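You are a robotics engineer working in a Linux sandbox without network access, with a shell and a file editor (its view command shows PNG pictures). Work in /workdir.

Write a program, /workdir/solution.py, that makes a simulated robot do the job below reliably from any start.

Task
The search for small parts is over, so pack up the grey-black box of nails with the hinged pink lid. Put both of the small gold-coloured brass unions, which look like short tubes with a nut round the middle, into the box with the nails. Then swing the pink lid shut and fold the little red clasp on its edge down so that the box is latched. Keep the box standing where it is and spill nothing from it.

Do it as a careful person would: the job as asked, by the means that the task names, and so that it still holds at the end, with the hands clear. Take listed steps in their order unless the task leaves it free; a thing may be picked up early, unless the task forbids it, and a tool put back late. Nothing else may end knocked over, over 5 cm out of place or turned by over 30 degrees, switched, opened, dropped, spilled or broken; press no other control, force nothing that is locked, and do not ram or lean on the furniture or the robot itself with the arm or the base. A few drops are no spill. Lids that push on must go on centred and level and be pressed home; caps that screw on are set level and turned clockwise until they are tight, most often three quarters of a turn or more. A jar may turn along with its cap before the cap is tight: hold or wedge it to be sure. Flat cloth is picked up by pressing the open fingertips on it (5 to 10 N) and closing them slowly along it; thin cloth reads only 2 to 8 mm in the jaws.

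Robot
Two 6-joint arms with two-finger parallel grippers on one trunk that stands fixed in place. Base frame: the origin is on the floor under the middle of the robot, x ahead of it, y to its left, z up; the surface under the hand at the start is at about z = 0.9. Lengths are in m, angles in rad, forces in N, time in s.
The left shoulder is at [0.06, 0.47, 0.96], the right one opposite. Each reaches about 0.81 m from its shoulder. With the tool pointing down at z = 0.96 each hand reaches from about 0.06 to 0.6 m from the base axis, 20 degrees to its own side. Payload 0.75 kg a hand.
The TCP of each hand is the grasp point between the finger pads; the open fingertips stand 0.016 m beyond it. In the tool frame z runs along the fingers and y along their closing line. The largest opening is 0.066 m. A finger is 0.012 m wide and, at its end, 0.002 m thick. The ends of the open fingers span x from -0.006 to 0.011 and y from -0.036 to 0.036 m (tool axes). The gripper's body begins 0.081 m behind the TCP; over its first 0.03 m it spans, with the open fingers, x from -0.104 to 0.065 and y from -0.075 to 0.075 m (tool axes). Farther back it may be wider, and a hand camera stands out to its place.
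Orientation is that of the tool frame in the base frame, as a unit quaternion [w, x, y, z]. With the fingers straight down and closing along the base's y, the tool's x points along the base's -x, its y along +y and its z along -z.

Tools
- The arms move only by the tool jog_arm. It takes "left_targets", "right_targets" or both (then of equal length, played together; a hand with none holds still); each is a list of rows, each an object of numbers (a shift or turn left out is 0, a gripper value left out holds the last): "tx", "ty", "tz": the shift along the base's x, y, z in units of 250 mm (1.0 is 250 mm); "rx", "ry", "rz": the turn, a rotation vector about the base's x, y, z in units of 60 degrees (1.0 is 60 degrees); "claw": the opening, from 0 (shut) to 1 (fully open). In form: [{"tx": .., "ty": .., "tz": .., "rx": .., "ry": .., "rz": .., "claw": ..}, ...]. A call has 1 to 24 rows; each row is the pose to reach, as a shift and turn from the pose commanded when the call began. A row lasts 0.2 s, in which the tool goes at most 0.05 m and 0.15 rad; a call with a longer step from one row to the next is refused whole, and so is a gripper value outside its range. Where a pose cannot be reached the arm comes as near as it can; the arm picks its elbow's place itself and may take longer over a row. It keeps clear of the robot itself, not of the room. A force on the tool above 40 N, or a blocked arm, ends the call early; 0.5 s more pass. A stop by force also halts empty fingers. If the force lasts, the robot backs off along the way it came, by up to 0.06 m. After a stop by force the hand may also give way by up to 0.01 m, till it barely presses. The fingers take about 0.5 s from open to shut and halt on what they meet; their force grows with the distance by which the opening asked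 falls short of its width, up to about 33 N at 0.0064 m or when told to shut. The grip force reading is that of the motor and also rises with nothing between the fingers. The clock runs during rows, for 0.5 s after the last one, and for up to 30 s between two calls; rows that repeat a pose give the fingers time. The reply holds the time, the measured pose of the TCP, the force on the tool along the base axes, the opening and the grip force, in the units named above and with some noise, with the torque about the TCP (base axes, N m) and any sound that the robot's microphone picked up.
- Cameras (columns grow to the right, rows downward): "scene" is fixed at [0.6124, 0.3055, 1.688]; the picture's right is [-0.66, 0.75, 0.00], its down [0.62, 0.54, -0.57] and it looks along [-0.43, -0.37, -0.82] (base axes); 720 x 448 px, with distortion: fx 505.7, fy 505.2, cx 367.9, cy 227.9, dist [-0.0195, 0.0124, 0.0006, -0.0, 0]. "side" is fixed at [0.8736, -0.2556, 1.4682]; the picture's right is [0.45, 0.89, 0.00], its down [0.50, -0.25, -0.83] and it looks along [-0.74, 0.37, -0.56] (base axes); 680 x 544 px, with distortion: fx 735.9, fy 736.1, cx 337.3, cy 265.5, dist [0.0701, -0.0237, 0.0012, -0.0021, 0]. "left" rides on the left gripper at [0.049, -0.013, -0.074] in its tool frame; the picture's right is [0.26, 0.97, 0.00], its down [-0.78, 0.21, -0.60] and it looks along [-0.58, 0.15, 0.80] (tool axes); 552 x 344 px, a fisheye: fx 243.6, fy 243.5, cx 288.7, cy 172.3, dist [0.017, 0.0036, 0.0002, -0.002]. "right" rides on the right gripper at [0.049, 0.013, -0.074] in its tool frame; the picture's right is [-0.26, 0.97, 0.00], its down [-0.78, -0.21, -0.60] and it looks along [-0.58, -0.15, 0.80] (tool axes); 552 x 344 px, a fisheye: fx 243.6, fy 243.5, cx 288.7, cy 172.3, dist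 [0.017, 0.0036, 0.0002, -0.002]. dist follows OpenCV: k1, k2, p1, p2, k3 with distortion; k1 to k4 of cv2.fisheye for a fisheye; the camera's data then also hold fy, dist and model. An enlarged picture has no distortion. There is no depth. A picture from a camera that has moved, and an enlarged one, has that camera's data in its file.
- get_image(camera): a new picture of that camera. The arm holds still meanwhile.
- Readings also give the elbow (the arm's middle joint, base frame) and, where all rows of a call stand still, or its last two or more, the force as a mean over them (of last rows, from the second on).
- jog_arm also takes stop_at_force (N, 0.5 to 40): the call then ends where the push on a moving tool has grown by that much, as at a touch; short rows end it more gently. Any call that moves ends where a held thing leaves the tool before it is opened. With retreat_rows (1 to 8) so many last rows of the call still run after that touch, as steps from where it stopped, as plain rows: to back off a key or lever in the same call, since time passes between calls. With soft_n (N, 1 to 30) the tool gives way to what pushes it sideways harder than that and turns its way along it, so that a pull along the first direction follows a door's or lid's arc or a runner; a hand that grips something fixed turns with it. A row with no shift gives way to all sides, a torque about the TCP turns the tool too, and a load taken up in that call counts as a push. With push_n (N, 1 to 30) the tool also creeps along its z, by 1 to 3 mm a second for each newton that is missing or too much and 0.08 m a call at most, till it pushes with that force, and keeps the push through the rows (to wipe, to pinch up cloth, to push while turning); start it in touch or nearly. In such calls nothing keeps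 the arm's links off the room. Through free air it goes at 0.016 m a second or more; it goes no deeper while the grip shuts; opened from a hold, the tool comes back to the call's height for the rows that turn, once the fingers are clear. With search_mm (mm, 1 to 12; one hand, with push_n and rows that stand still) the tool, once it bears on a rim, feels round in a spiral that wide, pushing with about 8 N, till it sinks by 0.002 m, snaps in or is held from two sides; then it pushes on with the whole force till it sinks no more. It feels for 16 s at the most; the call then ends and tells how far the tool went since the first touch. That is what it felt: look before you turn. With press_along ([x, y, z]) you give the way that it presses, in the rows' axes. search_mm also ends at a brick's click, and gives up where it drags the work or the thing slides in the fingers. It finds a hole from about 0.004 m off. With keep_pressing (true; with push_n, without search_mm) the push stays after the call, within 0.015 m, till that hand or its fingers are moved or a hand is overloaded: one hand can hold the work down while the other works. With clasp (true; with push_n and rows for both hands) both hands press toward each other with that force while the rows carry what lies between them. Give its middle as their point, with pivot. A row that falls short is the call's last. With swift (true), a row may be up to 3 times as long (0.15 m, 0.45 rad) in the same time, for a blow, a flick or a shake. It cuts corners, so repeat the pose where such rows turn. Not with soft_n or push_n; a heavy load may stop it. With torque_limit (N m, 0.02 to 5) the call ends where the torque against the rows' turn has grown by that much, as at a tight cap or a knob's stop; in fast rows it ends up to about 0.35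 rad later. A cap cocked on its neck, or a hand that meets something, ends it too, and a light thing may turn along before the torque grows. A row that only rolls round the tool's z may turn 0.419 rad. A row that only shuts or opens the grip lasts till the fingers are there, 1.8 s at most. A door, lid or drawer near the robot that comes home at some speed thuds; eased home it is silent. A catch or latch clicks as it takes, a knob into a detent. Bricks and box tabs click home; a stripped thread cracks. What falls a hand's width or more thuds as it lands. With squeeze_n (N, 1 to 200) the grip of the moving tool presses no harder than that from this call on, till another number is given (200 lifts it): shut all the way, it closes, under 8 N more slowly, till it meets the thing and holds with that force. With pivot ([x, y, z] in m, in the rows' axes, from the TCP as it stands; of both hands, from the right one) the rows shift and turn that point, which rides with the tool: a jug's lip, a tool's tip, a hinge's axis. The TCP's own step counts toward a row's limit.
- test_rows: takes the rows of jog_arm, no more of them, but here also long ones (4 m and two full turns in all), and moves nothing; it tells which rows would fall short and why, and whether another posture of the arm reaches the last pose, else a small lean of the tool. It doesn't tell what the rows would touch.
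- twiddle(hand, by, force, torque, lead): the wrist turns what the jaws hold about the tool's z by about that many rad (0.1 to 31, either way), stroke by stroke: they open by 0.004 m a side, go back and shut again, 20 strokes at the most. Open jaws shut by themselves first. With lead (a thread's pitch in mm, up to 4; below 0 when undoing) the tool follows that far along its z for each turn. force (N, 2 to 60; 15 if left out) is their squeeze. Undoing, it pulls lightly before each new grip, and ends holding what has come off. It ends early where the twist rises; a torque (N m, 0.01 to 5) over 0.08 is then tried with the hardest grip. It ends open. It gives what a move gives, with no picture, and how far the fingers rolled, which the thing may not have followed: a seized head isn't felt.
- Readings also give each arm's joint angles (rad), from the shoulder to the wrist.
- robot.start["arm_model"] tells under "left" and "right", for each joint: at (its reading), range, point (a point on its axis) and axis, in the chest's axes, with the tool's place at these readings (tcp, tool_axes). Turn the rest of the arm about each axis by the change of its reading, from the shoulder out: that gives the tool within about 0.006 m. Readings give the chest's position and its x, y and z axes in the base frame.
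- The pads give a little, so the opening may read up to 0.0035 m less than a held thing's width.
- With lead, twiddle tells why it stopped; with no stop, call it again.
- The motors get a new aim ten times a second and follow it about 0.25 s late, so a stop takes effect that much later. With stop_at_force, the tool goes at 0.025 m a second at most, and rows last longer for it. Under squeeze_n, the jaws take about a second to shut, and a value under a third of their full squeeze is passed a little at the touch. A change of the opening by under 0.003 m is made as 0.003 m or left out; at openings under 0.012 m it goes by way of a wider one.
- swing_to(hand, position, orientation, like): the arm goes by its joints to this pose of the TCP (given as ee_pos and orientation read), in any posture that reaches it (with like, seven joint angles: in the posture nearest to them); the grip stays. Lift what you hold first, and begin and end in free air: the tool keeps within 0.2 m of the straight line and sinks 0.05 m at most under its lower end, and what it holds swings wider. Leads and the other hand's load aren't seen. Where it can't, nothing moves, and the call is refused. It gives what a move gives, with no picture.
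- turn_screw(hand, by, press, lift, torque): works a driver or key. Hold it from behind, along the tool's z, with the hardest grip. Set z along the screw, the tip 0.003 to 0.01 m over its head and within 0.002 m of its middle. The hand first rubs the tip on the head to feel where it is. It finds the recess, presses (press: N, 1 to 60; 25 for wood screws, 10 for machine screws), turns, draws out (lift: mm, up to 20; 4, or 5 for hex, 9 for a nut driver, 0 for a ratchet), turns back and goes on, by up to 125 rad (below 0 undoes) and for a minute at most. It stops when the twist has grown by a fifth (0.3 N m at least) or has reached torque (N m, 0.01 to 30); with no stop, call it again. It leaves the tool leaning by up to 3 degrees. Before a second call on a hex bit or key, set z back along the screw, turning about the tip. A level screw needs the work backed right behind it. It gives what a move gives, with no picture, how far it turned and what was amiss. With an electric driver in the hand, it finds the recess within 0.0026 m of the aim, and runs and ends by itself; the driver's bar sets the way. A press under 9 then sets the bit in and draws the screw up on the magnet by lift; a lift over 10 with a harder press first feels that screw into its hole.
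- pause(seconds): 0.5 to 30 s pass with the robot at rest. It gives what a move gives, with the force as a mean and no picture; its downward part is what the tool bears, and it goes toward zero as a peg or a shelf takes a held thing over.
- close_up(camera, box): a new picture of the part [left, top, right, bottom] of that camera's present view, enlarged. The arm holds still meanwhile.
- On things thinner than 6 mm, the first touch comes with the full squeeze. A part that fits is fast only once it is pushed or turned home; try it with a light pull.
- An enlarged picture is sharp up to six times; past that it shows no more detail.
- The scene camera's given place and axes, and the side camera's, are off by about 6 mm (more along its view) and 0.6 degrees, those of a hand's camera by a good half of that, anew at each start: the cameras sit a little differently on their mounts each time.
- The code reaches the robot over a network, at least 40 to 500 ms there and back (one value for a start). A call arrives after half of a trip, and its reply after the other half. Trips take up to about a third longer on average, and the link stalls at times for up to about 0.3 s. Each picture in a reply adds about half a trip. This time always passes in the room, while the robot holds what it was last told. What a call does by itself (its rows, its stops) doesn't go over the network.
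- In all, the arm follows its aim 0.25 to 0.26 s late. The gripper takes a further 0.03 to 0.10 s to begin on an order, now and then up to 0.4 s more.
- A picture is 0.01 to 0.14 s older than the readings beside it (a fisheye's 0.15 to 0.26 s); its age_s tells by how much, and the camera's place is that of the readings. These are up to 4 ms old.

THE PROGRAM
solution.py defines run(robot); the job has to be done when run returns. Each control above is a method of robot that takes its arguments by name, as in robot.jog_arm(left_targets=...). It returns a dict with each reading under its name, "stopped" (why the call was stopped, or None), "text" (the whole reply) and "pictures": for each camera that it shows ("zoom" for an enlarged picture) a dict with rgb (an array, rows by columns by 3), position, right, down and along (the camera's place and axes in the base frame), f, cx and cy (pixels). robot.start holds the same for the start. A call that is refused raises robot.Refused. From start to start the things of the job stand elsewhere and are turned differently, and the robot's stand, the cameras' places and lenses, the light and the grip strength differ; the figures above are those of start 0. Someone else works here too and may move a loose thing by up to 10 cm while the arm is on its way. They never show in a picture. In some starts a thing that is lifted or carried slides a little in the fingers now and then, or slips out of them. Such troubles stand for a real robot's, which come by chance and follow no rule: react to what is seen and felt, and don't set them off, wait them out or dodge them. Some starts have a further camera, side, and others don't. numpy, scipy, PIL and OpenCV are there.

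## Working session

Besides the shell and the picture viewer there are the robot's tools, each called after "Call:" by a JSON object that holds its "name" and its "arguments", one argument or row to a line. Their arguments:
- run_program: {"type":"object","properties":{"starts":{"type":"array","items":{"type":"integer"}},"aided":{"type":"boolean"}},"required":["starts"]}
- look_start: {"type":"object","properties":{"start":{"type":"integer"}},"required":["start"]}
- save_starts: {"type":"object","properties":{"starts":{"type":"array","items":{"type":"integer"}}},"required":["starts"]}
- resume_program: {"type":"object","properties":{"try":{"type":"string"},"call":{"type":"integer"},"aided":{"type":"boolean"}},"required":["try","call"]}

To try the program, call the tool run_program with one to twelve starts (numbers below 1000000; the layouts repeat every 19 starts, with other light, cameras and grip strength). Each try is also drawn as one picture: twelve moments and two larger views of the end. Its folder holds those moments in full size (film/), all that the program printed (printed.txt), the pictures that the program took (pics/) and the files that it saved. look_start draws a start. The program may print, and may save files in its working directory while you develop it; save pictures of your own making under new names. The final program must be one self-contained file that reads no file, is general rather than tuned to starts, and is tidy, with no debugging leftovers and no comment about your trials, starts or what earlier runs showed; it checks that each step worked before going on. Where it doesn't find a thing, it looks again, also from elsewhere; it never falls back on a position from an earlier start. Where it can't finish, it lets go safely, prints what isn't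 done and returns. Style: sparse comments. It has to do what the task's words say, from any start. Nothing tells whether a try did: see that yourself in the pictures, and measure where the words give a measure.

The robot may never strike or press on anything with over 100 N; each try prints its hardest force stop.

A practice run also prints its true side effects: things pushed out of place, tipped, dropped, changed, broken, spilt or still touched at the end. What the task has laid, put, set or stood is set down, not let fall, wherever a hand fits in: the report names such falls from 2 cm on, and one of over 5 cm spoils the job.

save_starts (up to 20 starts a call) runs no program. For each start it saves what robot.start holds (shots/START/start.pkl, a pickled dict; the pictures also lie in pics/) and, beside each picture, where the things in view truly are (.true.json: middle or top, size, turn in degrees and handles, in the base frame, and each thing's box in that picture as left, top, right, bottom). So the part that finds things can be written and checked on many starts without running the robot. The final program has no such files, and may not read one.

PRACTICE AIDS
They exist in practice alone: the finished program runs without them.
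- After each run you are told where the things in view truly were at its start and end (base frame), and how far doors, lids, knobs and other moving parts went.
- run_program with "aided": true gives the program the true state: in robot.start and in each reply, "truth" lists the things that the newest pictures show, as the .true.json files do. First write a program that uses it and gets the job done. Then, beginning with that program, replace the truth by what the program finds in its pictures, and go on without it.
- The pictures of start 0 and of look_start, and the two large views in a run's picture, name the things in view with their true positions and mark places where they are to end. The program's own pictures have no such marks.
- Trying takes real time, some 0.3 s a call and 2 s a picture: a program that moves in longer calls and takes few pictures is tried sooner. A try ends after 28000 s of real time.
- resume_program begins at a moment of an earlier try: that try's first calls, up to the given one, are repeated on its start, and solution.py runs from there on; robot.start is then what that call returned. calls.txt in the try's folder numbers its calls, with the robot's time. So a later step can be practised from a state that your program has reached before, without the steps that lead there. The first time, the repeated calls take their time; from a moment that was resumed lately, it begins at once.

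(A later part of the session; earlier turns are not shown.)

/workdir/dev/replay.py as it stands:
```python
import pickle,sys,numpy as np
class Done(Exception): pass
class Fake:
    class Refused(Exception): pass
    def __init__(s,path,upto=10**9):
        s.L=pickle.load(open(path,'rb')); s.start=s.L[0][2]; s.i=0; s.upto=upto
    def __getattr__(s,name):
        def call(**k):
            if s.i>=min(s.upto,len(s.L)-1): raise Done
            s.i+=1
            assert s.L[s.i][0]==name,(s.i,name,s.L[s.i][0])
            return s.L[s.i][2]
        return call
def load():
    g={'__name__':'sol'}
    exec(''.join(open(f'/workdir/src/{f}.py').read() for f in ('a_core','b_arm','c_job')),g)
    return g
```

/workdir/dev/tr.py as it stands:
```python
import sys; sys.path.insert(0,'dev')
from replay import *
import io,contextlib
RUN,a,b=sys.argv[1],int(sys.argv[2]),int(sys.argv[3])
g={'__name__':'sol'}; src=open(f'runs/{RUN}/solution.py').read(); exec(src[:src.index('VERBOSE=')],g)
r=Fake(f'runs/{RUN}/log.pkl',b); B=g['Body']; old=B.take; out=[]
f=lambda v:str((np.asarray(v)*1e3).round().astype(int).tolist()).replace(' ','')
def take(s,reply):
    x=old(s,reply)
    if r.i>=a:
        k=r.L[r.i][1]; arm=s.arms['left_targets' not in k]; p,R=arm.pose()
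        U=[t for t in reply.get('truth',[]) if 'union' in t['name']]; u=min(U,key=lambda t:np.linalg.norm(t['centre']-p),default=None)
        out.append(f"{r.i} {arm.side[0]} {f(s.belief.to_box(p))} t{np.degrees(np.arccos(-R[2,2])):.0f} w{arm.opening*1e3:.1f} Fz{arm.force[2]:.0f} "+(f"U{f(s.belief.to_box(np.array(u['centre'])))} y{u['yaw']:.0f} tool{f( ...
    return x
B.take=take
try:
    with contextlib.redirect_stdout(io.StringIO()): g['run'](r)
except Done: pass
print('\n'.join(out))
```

Call:
{"name": "run_program", "arguments": {
  "starts": [129,115,116,121,145,148],
  "aided": true
}}

```text
start 129: the program ran to its end; ended at 239 s after 121 calls; force stops 0; side effects: none; picture: runs/054_start129/film.png
truly, at the start (base frame, m): brass union middle [0.487, 0.133, 0.906], turned -164.0 degrees; nail box middle [0.359, -0.03, 0.917], turned -90.0 degrees; brass union middle [0.506, -0.137, 0.906], turned 111.0 degrees; nail box lid middle [0.454, -0.03, 0.935], turned to 166.0 degrees (shut 0.0, open 166.0); nail box clasp middle [0.507, -0.03, 0.953], turned to 60.0 degrees (shut 0.0, open 60.0); rusty nail middle [0.339, 0.034, 0.914], turned -65.0 degrees; rusty nail middle [0.343, 0.025, 0.917], turned -128.0 degrees; rusty nail middle [0.359, 0.033, 0.916], turned 45.0 degrees; rusty nail middle [0.338, 0.03, 0.909], turned -124.0 degrees; rusty nail middle [0.328, 0.032, 0.906], turned -88.0 degrees; rusty nail middle [0.352, 0.029, 0.913], turned 120.0 degrees; rusty nail middle [0.349, 0.029, 0.91], turned 67.0 degrees; rusty nail middle [0.339, 0.03, 0.906], turned 93.0 degrees; rusty nail middle [0.366, 0.027, 0.913], turned -77.0 degrees; rusty nail middle [0.348, 0.027, 0.906], turned -85.0 degrees; rusty nail middle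 [0.358, 0.029, 0.909], turned -106.0 degrees
truly, at the end (base frame, m): brass union middle [0.34, -0.069, 0.914], turned 170.0 degrees; nail box middle [0.363, -0.031, 0.917], turned -91.0 degrees; brass union middle [0.341, -0.107, 0.916], turned -22.0 degrees; nail box lid middle [0.364, -0.031, 0.946], turned to -0.0 degrees (shut 0.0, open 166.0); nail box clasp middle [0.317, -0.03, 0.933], turned to -0.0 degrees (shut 0.0, open 60.0); vice jaw middle [0.234, -0.65, 0.97], slid to 0.0 (shut 0.0, open 0.08); vice screw bar middle [0.16, -0.65, 0.946], turned to 0.0 degrees (shut 0.0, open 200.0); rusty nail middle [0.361, -0.099, 0.912], turned 114.0 degrees; rusty nail middle [0.343, -0.094, 0.906], turned 89.0 degrees; rusty nail middle [0.343, -0.094, 0.909], turned -132.0 degrees; rusty nail middle [0.378, -0.097, 0.912], turned 95.0 degrees; rusty nail middle [0.367, -0.093, 0.912], turned -69.0 degrees; rusty nail middle [0.387, -0.099, 0.912], turned -126.0 degrees; rusty nail middle [0.364, -0.093, 0.909], turned -105.0 degrees; rusty nail middle [0.361, -0.088, 0.909], turned 74.0 degrees; rusty nail middle [0.357, -0.091, 0.906], turned -82.0 degrees
truly, parts that move: nail box lid turns from 0 (shut) to 166 (open) degrees: 166 at the start, -0 to 166 on the way, -0 at the end; nail box clasp turns from 0 (shut) to 60 (open) degrees: 60 at the start, -0 to 60 on the way, -0 at the end; vice jaw slides from 0 (shut) to 80 (open) mm: 0 at the start, 0 to 0 on the way, 0 at the end; vice screw bar turns from 0 (shut) to 200 (open) degrees: 0 at the start, 0 to 0 on the way, 0 at the end; counting scale tare button slides from 0 (shut) to 2 (open) mm: -0 at the start, -0 to -0 on the way, -0 at the end
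[42] let_go l w0.0116 at [-21.7 -36.4  15.7] tilt 20 [([-20, -33, 21], 175), ([147, -107, 6], 111)] -> [([-22, -38, 14], 171), ([147, -107, 6], 111)]
[75] let_go r w0.0131 at [-24.9 -72.4  18. ] tilt 0 [([-22, -38, 14], 172), ([-20, -74, 19], 174)] -> [([-21, -38, 14], 171), ([-21, -76, 16], 159)]
   >> 91 ['heard: thud']
   >> 113 ['heard: click']
   N 118 [21,-2,16] t12>13 dy-7
[120] clasp_angle 2
Both unions are in the box, and the box is shut and latched.

start 115: the program ran to its end; ended at 219 s after 114 calls; force stops 0; side effects: none; picture: runs/054_start115/film.png
truly, at the start (base frame, m): brass union middle [0.385, 0.223, 0.906], turned -132.0 degrees; nail box middle [0.359, -0.03, 0.917], turned -90.0 degrees; brass union middle [0.351, -0.216, 0.906], turned 177.0 degrees; nail box lid middle [0.454, -0.03, 0.935], turned to 166.0 degrees (shut 0.0, open 166.0); nail box clasp middle [0.507, -0.03, 0.953], turned to 60.0 degrees (shut 0.0, open 60.0); rusty nail middle [0.339, 0.034, 0.914], turned -65.0 degrees; rusty nail middle [0.343, 0.025, 0.917], turned -128.0 degrees; rusty nail middle [0.328, 0.032, 0.906], turned -88.0 degrees; rusty nail middle [0.359, 0.033, 0.916], turned 45.0 degrees; rusty nail middle [0.338, 0.03, 0.909], turned -124.0 degrees; rusty nail middle [0.352, 0.029, 0.913], turned 120.0 degrees; rusty nail middle [0.349, 0.029, 0.91], turned 67.0 degrees; rusty nail middle [0.348, 0.027, 0.906], turned -85.0 degrees; rusty nail middle [0.366, 0.027, 0.913], turned -77.0 degrees; rusty nail middle [0.358, 0.029, 0.909], turned -106.0 degrees; rusty nail middle [0.374, 0.029, 0.916], turned -141.0 degrees
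truly, at the end (base frame, m): brass union middle [0.336, -0.103, 0.915], turned -178.0 degrees; nail box middle [0.364, -0.031, 0.917], turned -91.0 degrees; brass union middle [0.338, -0.065, 0.914], turned 172.0 degrees; nail box lid middle [0.365, -0.031, 0.946], turned to -0.0 degrees (shut 0.0, open 166.0); nail box clasp middle [0.317, -0.03, 0.933], turned to -0.0 degrees (shut 0.0, open 60.0); vice jaw middle [0.234, -0.65, 0.97], slid to 0.0 (shut 0.0, open 0.08); vice screw bar middle [0.16, -0.65, 0.946], turned to 0.0 degrees (shut 0.0, open 200.0); rusty nail middle [0.36, -0.097, 0.912], turned 118.0 degrees; rusty nail middle [0.347, -0.096, 0.91], turned -116.0 degrees; rusty nail middle [0.346, -0.094, 0.906], turned 90.0 degrees; rusty nail middle [0.378, -0.096, 0.912], turned 95.0 degrees; rusty nail middle [0.336, -0.093, 0.906], turned -88.0 degrees; rusty nail middle [0.367, -0.092, 0.912], turned -68.0 degrees; rusty nail middle [0.388, -0.098, 0.912], turned -125.0 degrees; rusty nail middle [0.364, -0.091, 0.909], turned -108.0 degrees; rusty nail middle [0.359, -0.086, 0.909], turned 69.0 degrees
truly, parts that move: nail box lid turns from 0 (shut) to 166 (open) degrees: 166 at the start, -0 to 166 on the way, -0 at the end; nail box clasp turns from 0 (shut) to 60 (open) degrees: 60 at the start, -0 to 60 on the way, -0 at the end; vice jaw slides from 0 (shut) to 80 (open) mm: 0 at the start, 0 to 0 on the way, 0 at the end; vice screw bar turns from 0 (shut) to 200 (open) degrees: 0 at the start, 0 to 0 on the way, 0 at the end
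   N 37 [-17,-3,13] t6>18 dy3
   N 38 [-17,-3,13] t6>6 dy0
[39] let_go r w0.0124 at [-22.6 -34.2  12.5] tilt 0 [([26, 253, 6], 48), ([-20, -36, 19], 175)] -> [([26, 253, 6], 48), ([-26, -34, 15], 174)]
[68] let_go l w0.0128 at [-21.  -74.9  21.7] tilt 26 [([-23, -70, 27], 0), ([-26, -34, 15], 174)] -> [([-26, -72, 15], 4), ([-25, -34, 14], 174)]
   >> 82 ['heard: thud']
   >> 106 ['heard: click']
   N 108 [-5,-3,12] t4>2 dy5
[113] clasp_angle 1
Both unions are in the box, and the box is shut and latched.

start 116: the program ran to its end; ended at 271 s after 115 calls; force stops 0; side effects: none; picture: runs/054_start116/film.png
truly, at the start (base frame, m): brass union middle [0.33, 0.119, 0.906], turned -164.0 degrees; nail box middle [0.359, -0.03, 0.917], turned -90.0 degrees; brass union middle [0.463, -0.224, 0.906], turned -179.0 degrees; nail box lid middle [0.454, -0.03, 0.935], turned to 166.0 degrees (shut 0.0, open 166.0); nail box clasp middle [0.507, -0.03, 0.953], turned to 60.0 degrees (shut 0.0, open 60.0); rusty nail middle [0.339, 0.034, 0.914], turned -65.0 degrees; rusty nail middle [0.343, 0.025, 0.917], turned -128.0 degrees; rusty nail middle [0.357, -0.095, 0.913], turned 116.0 degrees; rusty nail middle [0.343, -0.096, 0.91], turned -120.0 degrees; rusty nail middle [0.328, 0.032, 0.906], turned -88.0 degrees; rusty nail middle [0.359, 0.033, 0.916], turned 45.0 degrees; rusty nail middle [0.338, 0.03, 0.909], turned -124.0 degrees; rusty nail middle [0.364, -0.092, 0.913], turned -69.0 degrees; rusty nail middle [0.341, -0.094, 0.906], turned 91.0 degrees; rusty nail middle [0.332, -0.093, 0.906], turned -87.0 degrees; rusty nail middle [0.375, -0.095, 0.912], turned 96.0 degrees
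truly, at the end (base frame, m): brass union middle [0.337, -0.067, 0.912], turned 154.0 degrees; nail box middle [0.364, -0.031, 0.917], turned -92.0 degrees; brass union middle [0.342, -0.105, 0.914], turned -120.0 degrees; nail box lid middle [0.365, -0.031, 0.946], turned to -0.0 degrees (shut 0.0, open 166.0); nail box clasp middle [0.318, -0.03, 0.933], turned to -0.0 degrees (shut 0.0, open 60.0); vice jaw middle [0.234, -0.65, 0.97], slid to 0.0 (shut 0.0, open 0.08); vice screw bar middle [0.16, -0.65, 0.946], turned to 0.0 degrees (shut 0.0, open 200.0); rusty nail middle [0.36, -0.096, 0.912], turned 115.0 degrees; rusty nail middle [0.346, -0.094, 0.906], turned 90.0 degrees; rusty nail middle [0.336, -0.095, 0.906], turned -89.0 degrees; rusty nail middle [0.378, -0.097, 0.912], turned 95.0 degrees; rusty nail middle [0.342, -0.092, 0.909], turned -137.0 degrees; rusty nail middle [0.367, -0.093, 0.912], turned -68.0 degrees; rusty nail middle [0.365, -0.093, 0.906], turned 93.0 degrees; rusty nail middle [0.359, -0.089, 0.909], turned 72.0 degrees; rusty nail middle [0.387, -0.099, 0.912], turned -128.0 degrees
truly, parts that move: nail box lid turns from 0 (shut) to 166 (open) degrees: 166 at the start, -0 to 166 on the way, -0 at the end; nail box clasp turns from 0 (shut) to 60 (open) degrees: 60 at the start, -0 to 60 on the way, -0 at the end; vice jaw slides from 0 (shut) to 80 (open) mm: 0 at the start, 0 to 0 on the way, 0 at the end; vice screw bar turns from 0 (shut) to 200 (open) degrees: 0 at the start, 0 to 0 on the way, 0 at the end; counting scale tare button slides from 0 (shut) to 2 (open) mm: -0 at the start, -0 to -0 on the way, -0 at the end
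   N 38 [-5,-3,12] t4>34 dy6 [-19,3,10] t12>22 dy2 [-9,-2,9] t3>52 dy5
[39] let_go l w0.0128 at [-22.3 -37.1  18.3] tilt 25 [([-23, -34, 23], 7), ([104, -194, 6], 1)] -> [([-24, -37, 14], 167), ([104, -194, 6], 1)]
[66] let_go r w0.0128 at [-11.9 -72.3  12.9] tilt 0 [([-23, -37, 14], 167), ([-10, -72, 20], 67)] -> [([-26, -36, 13], 159), ([-19, -74, 14], 62)]
   >> 84 ['heard: thud']
   N 91 [21,-2,16] t12>62 dy-5
   LOOK FAILED r False [(65, 68, 0.2), (58, 121, 2.0)] box [361.8 -34.4 901.3] -1.6
   >> 107 ['heard: click']
   N 109 [-19,3,10] t12>23 dy5
[114] clasp_angle 0
Both unions are in the box, and the box is shut and latched.

start 121: the program ran to its end; ended at 249 s after 109 calls; force stops 0; side effects: none; picture: runs/054_start121/film.png
truly, at the start (base frame, m): brass union middle [0.459, 0.125, 0.906], turned 20.0 degrees; nail box middle [0.359, -0.03, 0.917], turned -90.0 degrees; brass union middle [0.496, -0.213, 0.906], turned 62.0 degrees; nail box lid middle [0.454, -0.03, 0.935], turned to 166.0 degrees (shut 0.0, open 166.0); nail box clasp middle [0.507, -0.03, 0.953], turned to 60.0 degrees (shut 0.0, open 60.0); rusty nail middle [0.339, 0.034, 0.914], turned -65.0 degrees; rusty nail middle [0.343, 0.025, 0.917], turned -128.0 degrees; rusty nail middle [0.328, 0.032, 0.906], turned -88.0 degrees; rusty nail middle [0.359, 0.033, 0.916], turned 45.0 degrees; rusty nail middle [0.332, -0.093, 0.906], turned -87.0 degrees; rusty nail middle [0.338, 0.03, 0.909], turned -124.0 degrees; rusty nail middle [0.343, -0.096, 0.91], turned -120.0 degrees; rusty nail middle [0.337, -0.079, 0.91], turned -128.0 degrees; rusty nail middle [0.352, 0.029, 0.913], turned 120.0 degrees; rusty nail middle [0.341, -0.094, 0.906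], turned 91.0 degrees; rusty nail middle [0.357, -0.095, 0.913], turned 116.0 degrees
truly, at the end (base frame, m): brass union middle [0.338, -0.065, 0.913], turned 5.0 degrees; nail box middle [0.365, -0.031, 0.917], turned -92.0 degrees; brass union middle [0.345, -0.099, 0.914], turned 48.0 degrees; nail box lid middle [0.366, -0.031, 0.946], turned to -0.0 degrees (shut 0.0, open 166.0); nail box clasp middle [0.319, -0.03, 0.933], turned to -0.0 degrees (shut 0.0, open 60.0); vice jaw middle [0.234, -0.65, 0.97], slid to 0.0 (shut 0.0, open 0.08); vice screw bar middle [0.16, -0.65, 0.946], turned to 0.0 degrees (shut 0.0, open 200.0); rusty nail middle [0.362, -0.096, 0.912], turned 113.0 degrees; rusty nail middle [0.347, -0.094, 0.906], turned 90.0 degrees; rusty nail middle [0.38, -0.097, 0.912], turned 95.0 degrees; rusty nail middle [0.337, -0.094, 0.906], turned -89.0 degrees; rusty nail middle [0.343, -0.091, 0.909], turned -137.0 degrees; rusty nail middle [0.369, -0.093, 0.912], turned -68.0 degrees; rusty nail middle [0.389, -0.098, 0.913], turned -128.0 degrees; rusty nail middle [0.361, -0.088, 0.909], turned 69.0 degrees; rusty nail middle [0.365, -0.092, 0.909], turned -108.0 degrees
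truly, parts that move: nail box lid turns from 0 (shut) to 166 (open) degrees: 166 at the start, -0 to 166 on the way, -0 at the end; nail box clasp turns from 0 (shut) to 60 (open) degrees: 60 at the start, -0 to 60 on the way, -0 at the end; vice jaw slides from 0 (shut) to 80 (open) mm: 0 at the start, 0 to 0 on the way, 0 at the end; vice screw bar turns from 0 (shut) to 200 (open) degrees: 0 at the start, 0 to 0 on the way, 0 at the end; counting scale tare button slides from 0 (shut) to 2 (open) mm: -0 at the start, -0 to -0 on the way, -0 at the end
   N 38 [-5,-3,12] t4>4 dy5 [-9,-2,9] t3>43 dy3
[39] let_go l w0.0113 at [-22.9 -34.1  15. ] tilt 20 [([-24, -31, 22], 179), ([137, -183, 6], 62)] -> [([-26, -35, 14], 8), ([137, -183, 6], 62)]
[67] let_go r w0.0128 at [-10.9 -71.7  12.7] tilt 0 [([-26, -35, 14], 8), ([-9, -71, 20], 53)] -> [([-26, -35, 13], 8), ([-19, -68, 14], 49)]
   >> 81 ['heard: thud']
   N 88 [-9,-2,9] t3>75 dy1 [7,6,15] t13>35 dy5
   N 95 [-5,-3,12] t4>16 dy3
   N 96 [-19,3,10] t12>21 dy3
   N 97 [21,-2,16] t12>60 dy-5
   N 100 [-17,-3,13] t6>25 dy-2
   >> 101 ['heard: click']
[108] clasp_angle 0
Both unions are in the box, and the box is shut and latched.

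start 145: the program ran to its end; ended at 226 s after 110 calls; force stops 0; side effects: none; picture: runs/054_start145/film.png
truly, at the start (base frame, m): brass union middle [0.276, 0.006, 0.906], turned 150.0 degrees; nail box middle [0.359, -0.08, 0.917], turned -90.0 degrees; brass union middle [0.407, -0.321, 0.906], turned 112.0 degrees; nail box lid middle [0.454, -0.08, 0.935], turned to 166.0 degrees (shut 0.0, open 166.0); nail box clasp middle [0.507, -0.08, 0.953], turned to 60.0 degrees (shut 0.0, open 60.0); rusty nail middle [0.343, -0.146, 0.91], turned -120.0 degrees; rusty nail middle [0.357, -0.145, 0.913], turned 116.0 degrees; rusty nail middle [0.332, -0.143, 0.906], turned -87.0 degrees; rusty nail middle [0.341, -0.144, 0.906], turned 91.0 degrees; rusty nail middle [0.337, -0.129, 0.91], turned -128.0 degrees; rusty nail middle [0.364, -0.142, 0.913], turned -69.0 degrees; rusty nail middle [0.355, -0.136, 0.909], turned 67.0 degrees; rusty nail middle [0.361, -0.141, 0.91], turned -104.0 degrees; rusty nail middle [0.375, -0.145, 0.912], turned 96.0 degrees; rusty nail middle [0.352, -0.14, 0.906], turned -84.0 degrees; rusty nail middle [0.347, -0.136, 0.906], turned -82.0 degrees
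truly, at the end (base frame, m): brass union middle [0.336, -0.115, 0.914], turned 146.0 degrees; nail box middle [0.362, -0.081, 0.917], turned -91.0 degrees; brass union middle [0.336, -0.152, 0.916], turned 5.0 degrees; nail box lid middle [0.363, -0.081, 0.946], turned to -0.0 degrees (shut 0.0, open 166.0); nail box clasp middle [0.316, -0.08, 0.933], turned to -0.0 degrees (shut 0.0, open 60.0); rusty nail middle [0.359, -0.147, 0.912], turned 117.0 degrees; rusty nail middle [0.345, -0.146, 0.91], turned -120.0 degrees; rusty nail middle [0.344, -0.144, 0.906], turned 90.0 degrees; rusty nail middle [0.334, -0.143, 0.906], turned -88.0 degrees; rusty nail middle [0.377, -0.147, 0.912], turned 95.0 degrees; rusty nail middle [0.366, -0.142, 0.912], turned -68.0 degrees; vice jaw middle [0.235, -0.7, 0.97], slid to 0.0 (shut 0.0, open 0.08); rusty nail middle [0.387, -0.148, 0.912], turned -125.0 degrees; rusty nail middle [0.363, -0.142, 0.909], turned -106.0 degrees; rusty nail middle [0.357, -0.137, 0.909], turned 68.0 degrees; rusty nail middle [0.354, -0.141, 0.906], turned -86.0 degrees
truly, parts that move: nail box lid turns from 0 (shut) to 166 (open) degrees: 166 at the start, -0 to 166 on the way, -0 at the end; nail box clasp turns from 0 (shut) to 60 (open) degrees: 60 at the start, -0 to 60 on the way, -0 at the end; vice jaw slides from 0 (shut) to 80 (open) mm: 0 at the start, 0 to 0 on the way, 0 at the end; counting scale tare button slides from 0 (shut) to 2 (open) mm: -0 at the start, -0 to -0 on the way, -0 at the end
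[40] let_go l w0.0133 at [-16.1 -38.2  22. ] tilt 35 [([-14, -35, 29], 162), ([48, -241, 6], 112)] -> [([-27, -35, 14], 148), ([48, -241, 6], 112)]
[67] let_go r w0.0133 at [-23.8 -73.4  11.6] tilt 0 [([-27, -35, 14], 148), ([-22, -73, 19], 4)] -> [([-26, -35, 14], 148), ([-25, -72, 16], 6)]
   >> 82 ['heard: thud']
   >> 102 ['heard: click']
   N 107 [21,-2,16] t12>14 dy-5
[109] clasp_angle 1
Both unions are in the box, and the box is shut and latched.

start 148: the program ran to its end; ended at 276 s after 115 calls; force stops 0; side effects: none; picture: runs/054_start148/film.png
truly, at the start (base frame, m): brass union middle [0.487, 0.133, 0.906], turned -164.0 degrees; nail box middle [0.359, -0.03, 0.917], turned -90.0 degrees; brass union middle [0.506, -0.137, 0.906], turned 111.0 degrees; nail box lid middle [0.454, -0.03, 0.935], turned to 166.0 degrees (shut 0.0, open 166.0); nail box clasp middle [0.507, -0.03, 0.953], turned to 60.0 degrees (shut 0.0, open 60.0); rusty nail middle [0.332, -0.093, 0.906], turned -87.0 degrees; rusty nail middle [0.337, -0.079, 0.91], turned -128.0 degrees; rusty nail middle [0.343, -0.096, 0.91], turned -120.0 degrees; rusty nail middle [0.341, -0.094, 0.906], turned 91.0 degrees; rusty nail middle [0.357, -0.095, 0.913], turned 116.0 degrees; rusty nail middle [0.355, -0.086, 0.909], turned 67.0 degrees; rusty nail middle [0.364, -0.092, 0.913], turned -69.0 degrees; rusty nail middle [0.347, -0.086, 0.906], turned -82.0 degrees; rusty nail middle [0.352, -0.09, 0.906], turned -84.0 degrees; rusty nail middle [0.361, -0.091, 0.91], turned -104.0 degrees; rusty nail middle [0.375, -0.095, 0.912], turned 96.0 degrees
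truly, at the end (base frame, m): brass union middle [0.343, -0.07, 0.914], turned 169.0 degrees; nail box middle [0.363, -0.032, 0.917], turned -91.0 degrees; brass union middle [0.344, -0.102, 0.915], turned -3.0 degrees; nail box lid middle [0.364, -0.032, 0.946], turned to -0.0 degrees (shut 0.0, open 166.0); nail box clasp middle [0.317, -0.03, 0.933], turned to -0.0 degrees (shut 0.0, open 60.0); vice jaw middle [0.234, -0.65, 0.97], slid to 0.0 (shut 0.0, open 0.08); vice screw bar middle [0.16, -0.65, 0.946], turned to 0.0 degrees (shut 0.0, open 200.0); rusty nail middle [0.363, -0.101, 0.912], turned 115.0 degrees; rusty nail middle [0.335, -0.097, 0.906], turned -88.0 degrees; rusty nail middle [0.342, -0.094, 0.906], turned 89.0 degrees; rusty nail middle [0.344, -0.094, 0.909], turned -134.0 degrees; rusty nail middle [0.378, -0.097, 0.912], turned 96.0 degrees; rusty nail middle [0.369, -0.096, 0.913], turned -68.0 degrees; rusty nail middle [0.361, -0.089, 0.91], turned 75.0 degrees; rusty nail middle [0.387, -0.099, 0.913], turned -127.0 degrees; rusty nail middle [0.364, -0.092, 0.909], turned -103.0 degrees
truly, parts that move: nail box lid turns from 0 (shut) to 166 (open) degrees: 166 at the start, -0 to 166 on the way, -0 at the end; nail box clasp turns from 0 (shut) to 60 (open) degrees: 60 at the start, -0 to 60 on the way, -0 at the end; vice jaw slides from 0 (shut) to 80 (open) mm: 0 at the start, 0 to 0 on the way, 0 at the end; vice screw bar turns from 0 (shut) to 200 (open) degrees: 0 at the start, 0 to 0 on the way, 0 at the end; counting scale tare button slides from 0 (shut) to 2 (open) mm: -0 at the start, -0 to -0 on the way, -0 at the end
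[40] let_go l w0.0128 at [-20.9 -36.8  18.9] tilt 20 [([-20, -35, 25], 175), ([147, -107, 6], 111)] -> [([-19, -39, 14], 172), ([148, -107, 6], 111)]
   slid [ 3.8 -0.  -3.2]
   N 69 [-1,-65,13] t4>20 dy2
[72] let_go r w0.0112 at [-20.7 -70.2  18. ] tilt 1 [([-19, -39, 14], 171), ([-19, -71, 17], 8)] -> [([-19, -39, 14], 171), ([-19, -71, 16], 7)]
   >> 89 ['heard: thud']
   N 95 [-1,-65,13] t4>41 dy-1
   N 96 [-19,3,10] t12>22 dy2
   >> 107 ['heard: click']
[114] clasp_angle 2
Both unions are in the box, and the box is shut and latched.
```

```bash
cd /workdir && python3 - <<'E'
import pickle,numpy as np
for RUN,calls in (('054_start121',(35,36,37,38,39,88,100,105)),('054_start116',(36,37,38,39,91,110))):
    L=pickle.load(open(f'runs/{RUN}/log.pkl','rb')); print(RUN)
    for i in calls:
        T=L[i][2].get('truth',[]); b=[t for t in T if t['name']=='nail box']
        if not b: continue
        b=b[0]; o=[]
        for t in T:
            p=(np.array(t['centre'])-[*b['centre'][:2],0.9])*1e3
            if t['name']=='rusty nail' and abs(p[1])<25 and -13<p[0]<0 and 7.2<p[2]<14: o.append(f"({p[0]:.0f},{p[1]:.0f},{p[2]:.0f})y{t['yaw']:.0f}t{t['tilt']}L{t['size'][0]*1e3:.0f}")
        k=L[i][1]; r=(k.get('left_targets') or k.get('right_targets') or [{}])[-1]
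        print(' ',i,L[i][0][:3],f"{r.get('tz',0)*250:.0f} c{r.get('claw',0)*66:.0f}",*sorted(o))
E
python3 dev/tr.py 054_start121 33 39; python3 dev/tr.py 054_start116 33 39
```

```text
054_start121
  35 jog 15 c0 (-5,-3,12)y-84t4L50 (-9,-2,9)y-105t3L45
  36 jog -24 c0 (-5,-3,12)y-84t4L50 (-9,-2,9)y-105t3L45
  37 jog -18 c0 (-5,-3,12)y-84t4L50 (-9,-2,9)y-105t3L45
  38 jog -0 c17 (-11,-2,9)y-102t43L45 (-7,-3,13)y-79t4L50
  39 jog 68 c17 (-11,-2,9)y-102t43L45 (-7,-3,13)y-79t4L50
  88 jog -57 c66 (-10,-2,8)y-102t75L45 (-6,-2,12)y-77t2L50
  100 jog -2 c40 (-8,-2,12)y-76t16L50
  105 jog 41 c56 (-7,-3,12)y-77t16L50
054_start116
  36 jog -10 c0 (-5,-3,12)y-84t4L50 (-9,-2,9)y-105t3L45
  37 jog -4 c0 (-5,-3,12)y-84t4L50 (-9,-2,9)y-105t3L45
  38 jog -0 c19 (-11,-2,8)y-100t52L45 (-9,-3,12)y-78t34L50
  39 jog 66 c19 (-9,-3,12)y-78t34L50
  91 jog -73 c66 (-1,6,10)y97t137L45 (-11,-2,8)y-102t46L45 (-3,6,13)y-123t11L45 (-9,-3,12)y-79t34L50
  110 jog 0 c56 (-1,6,9)y96t134L45 (-10,-2,8)y-102t45L45 (-10,-3,12)y-79t33L50 (-3,6,13)y-124t10L45
33 l [-20,-38,46] t20 w11.3 Fz-5 U[-20,-36,49] y-1 tool[-1,0,-3] load[0,0,-5]
35 l [-21,-37,43] t20 w11.3 Fz4 U[-20,-35,49] y-1 tool[-2,0,-6] load[0,0,-5]
36 l [-22,-36,28] t20 w11.3 Fz5 U[-21,-34,34] y-1 tool[-2,0,-5] load[0,0,-5]
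37 l [-23,-34,15] t20 w11.3 Fz4 U[-22,-32,21] y-1 tool[-2,1,-6] load[0,0,-5]
38 l [-24,-34,15] t19 w17.4 Fz2 U[-24,-36,13] y8 tool[0,-1,3] load[0,0,-5]
39 l [-23,-36,62] t20 w17.4 Fz-10 U[-24,-36,13] y8 tool[9,15,46] load[0,0,-5]
34 l [-20,-37,42] t25 w12.8 Fz3 U[-25,-34,46] y-173 tool[4,1,-6] load[0,0,-5]
35 l [-22,-37,34] t25 w12.8 Fz6 U[-26,-33,36] y-173 tool[4,2,-5] load[0,0,-5]
36 l [-22,-35,22] t25 w12.8 Fz3 U[-26,-32,25] y-174 tool[4,2,-5] load[0,0,-5]
37 l [-22,-37,18] t25 w12.8 Fz6 U[-27,-33,21] y-173 tool[4,2,-5] load[0,0,-5]
38 l [-22,-38,18] t25 w18.9 Fz3 U[-28,-36,12] y167 tool[7,3,3] load[0,0,-5]
39 l [-20,-39,55] t25 w18.9 Fz-9 U[-28,-36,12] y167 tool[16,17,36] load[0,0,-5]
```

```bash
cd /workdir && cat dev/dump.py; tail -2 runs/054_start121/calls.txt
```

```text
import numpy as np
def run(robot):
    out={}
    def note(r):
        b=[t for t in r['truth'] if t['name']=='nail box']
        for t in r['truth']:
            if b and t['name'] in('rusty nail','nail','brass union'): out[(*((np.array(t['centre'])-[*b[0]['centre'][:2],0.9])*1e3).round().astype(int).tolist(),t['yaw'])]=(t['name'][:5],t['tilt'])
    arm=min(('left','right'),key=lambda a:robot.start[a+'_ee_pos'][2])
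    note(robot.get_image(camera=arm))
    for dx,dy,dz in ((0,0,.012),(0,-.03,0),(.03,0,0),(0,.03,0),(-.05,0,0),(0,0.03,0),(0.03,0,0)):
        robot.jog_arm(**{arm+'_targets':[dict(tx=dx*4*k,ty=dy*4*k,tz=dz*4*k) for k in (.3,.6,1,1)]})
        for c in (arm,'scene','side'): note(robot.get_image(camera=c))
    print('; '.join(f'{k[:3]} y{k[3]:.0f} t{v[1]}'.replace(', ',',')+('U' if v[0]=='brass' else '') for k,v in sorted(out.items(),key=lambda kv:kv[0][1])))
108 243.5 s get_image
109 248.4 s jog_arm
```

```bash
cd /workdir && cat > dev/dump2.py <<'E'
import numpy as np,pickle
def run(robot):
    out={}
    r=robot.get_image(camera='scene'); P=r['pictures']['scene']; b=[t for t in r['truth'] if t['name']=='nail box'][0]
    a=np.radians(b['yaw']+90); R=np.array([[np.cos(a),-np.sin(a),0],[np.sin(a),np.cos(a),0],[0,0,1]]); c0=np.array([*b['centre'][:2],0.9])
    for y in (-0.075,-0.05,-0.01,0.012,0.05,0.075):
        for x in (-0.028,-0.014,0,0.014,0.028):
            d=c0+R@[x,y,0.01]-P['position']; u=np.array([d@P['right'],d@P['down']])/(d@P['along'])*P['f']+[P['cx'],P['cy']]
            for t in robot.close_up(camera='scene',box=[int(u[0]-4),int(u[1]-4),int(u[0]+4),int(u[1]+4)])['truth']:
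                if t['name']=='rusty nail': out[tuple(t['centre'])+(t['yaw'],)]=((np.array(t['centre'])-c0)@R*1e3,t['yaw']-b['yaw']-90,t['tilt'],t['size'][0])
    from scipy.optimize import linear_sum_assignment
    ref=[r for r in pickle.load(open('/workdir/dev/heap.pkl','rb')) if r[0]=='rusty nail']; N=list(out.values())
    C=np.array([[min(25,np.linalg.norm((r[1]-n[0])*[1,1,1.5])+0.3*abs((r[2]-n[1]+180)%360-180)+9e3*abs(r[4][0]-n[3])) for r in ref] for n in N])
    print(len(N),'nails;',' '.join(f"{ref[j][1].round().astype(int).tolist()}t{ref[j][3]}>{N[i][2]}".replace(', ',',') if C[i,j]<20 else f"?{N[i][0].round().astype(int).tolist()}t{N[i][2]}".replace(', ',',') for i,j in zip(*linear_sum_assignment(C)) if abs(ref[j][3]-N[i][2])>8 or C[i,j]>=20))
E
cp dev/dump2.py solution.py
```

```text
(no output)
```

Call:
{"name": "resume_program", "arguments": {
  "try": "runs/054_start121",
  "call": 109,
  "aided": true
}}

```text
start 121: the program ran to its end; ended at 264 s after 31 calls; force stops 0; side effects: none; picture: runs/055_start121/film.png
truly, at the start (base frame, m): brass union middle [0.459, 0.125, 0.906], turned 20.0 degrees; nail box middle [0.359, -0.03, 0.917], turned -90.0 degrees; brass union middle [0.496, -0.213, 0.906], turned 62.0 degrees; nail box lid middle [0.454, -0.03, 0.935], turned to 166.0 degrees (shut 0.0, open 166.0); nail box clasp middle [0.507, -0.03, 0.953], turned to 60.0 degrees (shut 0.0, open 60.0); rusty nail middle [0.339, 0.034, 0.914], turned -65.0 degrees; rusty nail middle [0.343, 0.025, 0.917], turned -128.0 degrees; rusty nail middle [0.328, 0.032, 0.906], turned -88.0 degrees; rusty nail middle [0.359, 0.033, 0.916], turned 45.0 degrees; rusty nail middle [0.332, -0.093, 0.906], turned -87.0 degrees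; rusty nail middle [0.338, 0.03, 0.909], turned -124.0 degrees; rusty nail middle [0.343, -0.096, 0.91], turned -120.0 degrees; rusty nail middle [0.337, -0.079, 0.91], turned -128.0 degrees; rusty nail middle [0.352, 0.029, 0.913], turned 120.0 degrees; rusty nail middle [0.341, -0.094, 0.906], turned 91.0 degrees; rusty nail middle [0.357, -0.095, 0.913], turned 116.0 degrees
truly, at the end (base frame, m): brass union middle [0.338, -0.065, 0.913], turned 5.0 degrees; nail box middle [0.365, -0.031, 0.917], turned -92.0 degrees; brass union middle [0.345, -0.099, 0.914], turned 48.0 degrees; nail box lid middle [0.366, -0.031, 0.946], turned to -0.0 degrees (shut 0.0, open 166.0); nail box clasp middle [0.319, -0.03, 0.933], turned to -0.0 degrees (shut 0.0, open 60.0); vice jaw middle [0.234, -0.65, 0.97], slid to 0.0 (shut 0.0, open 0.08); vice screw bar middle [0.16, -0.65, 0.946], turned to 0.0 degrees (shut 0.0, open 200.0); rusty nail middle [0.362, -0.096, 0.912], turned 113.0 degrees; rusty nail middle [0.347, -0.094, 0.906], turned 90.0 degrees; rusty nail middle [0.38, -0.097, 0.912], turned 95.0 degrees; rusty nail middle [0.337, -0.094, 0.906], turned -89.0 degrees; rusty nail middle [0.343, -0.091, 0.909], turned -137.0 degrees; rusty nail middle [0.367, -0.093, 0.906], turned 93.0 degrees; rusty nail middle [0.369, -0.093, 0.912], turned -68.0 degrees; rusty nail middle [0.389, -0.098, 0.913], turned -128.0 degrees; rusty nail middle [0.361, -0.088, 0.909], turned 69.0 degrees
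truly, parts that move: nail box lid turns from 0 (shut) to 166 (open) degrees: 166 at the start, -0 to 166 on the way, -0 at the end; nail box clasp turns from 0 (shut) to 60 (open) degrees: 60 at the start, -0 to 60 on the way, -0 at the end; vice jaw slides from 0 (shut) to 80 (open) mm: 0 at the start, 0 to 0 on the way, 0 at the end; vice screw bar turns from 0 (shut) to 200 (open) degrees: 0 at the start, 0 to 0 on the way, 0 at the end; counting scale tare button slides from 0 (shut) to 2 (open) mm: -0 at the start, -0 to -0 on the way, -0 at the end
9 nails; [-3,-56,9]t66>51
```

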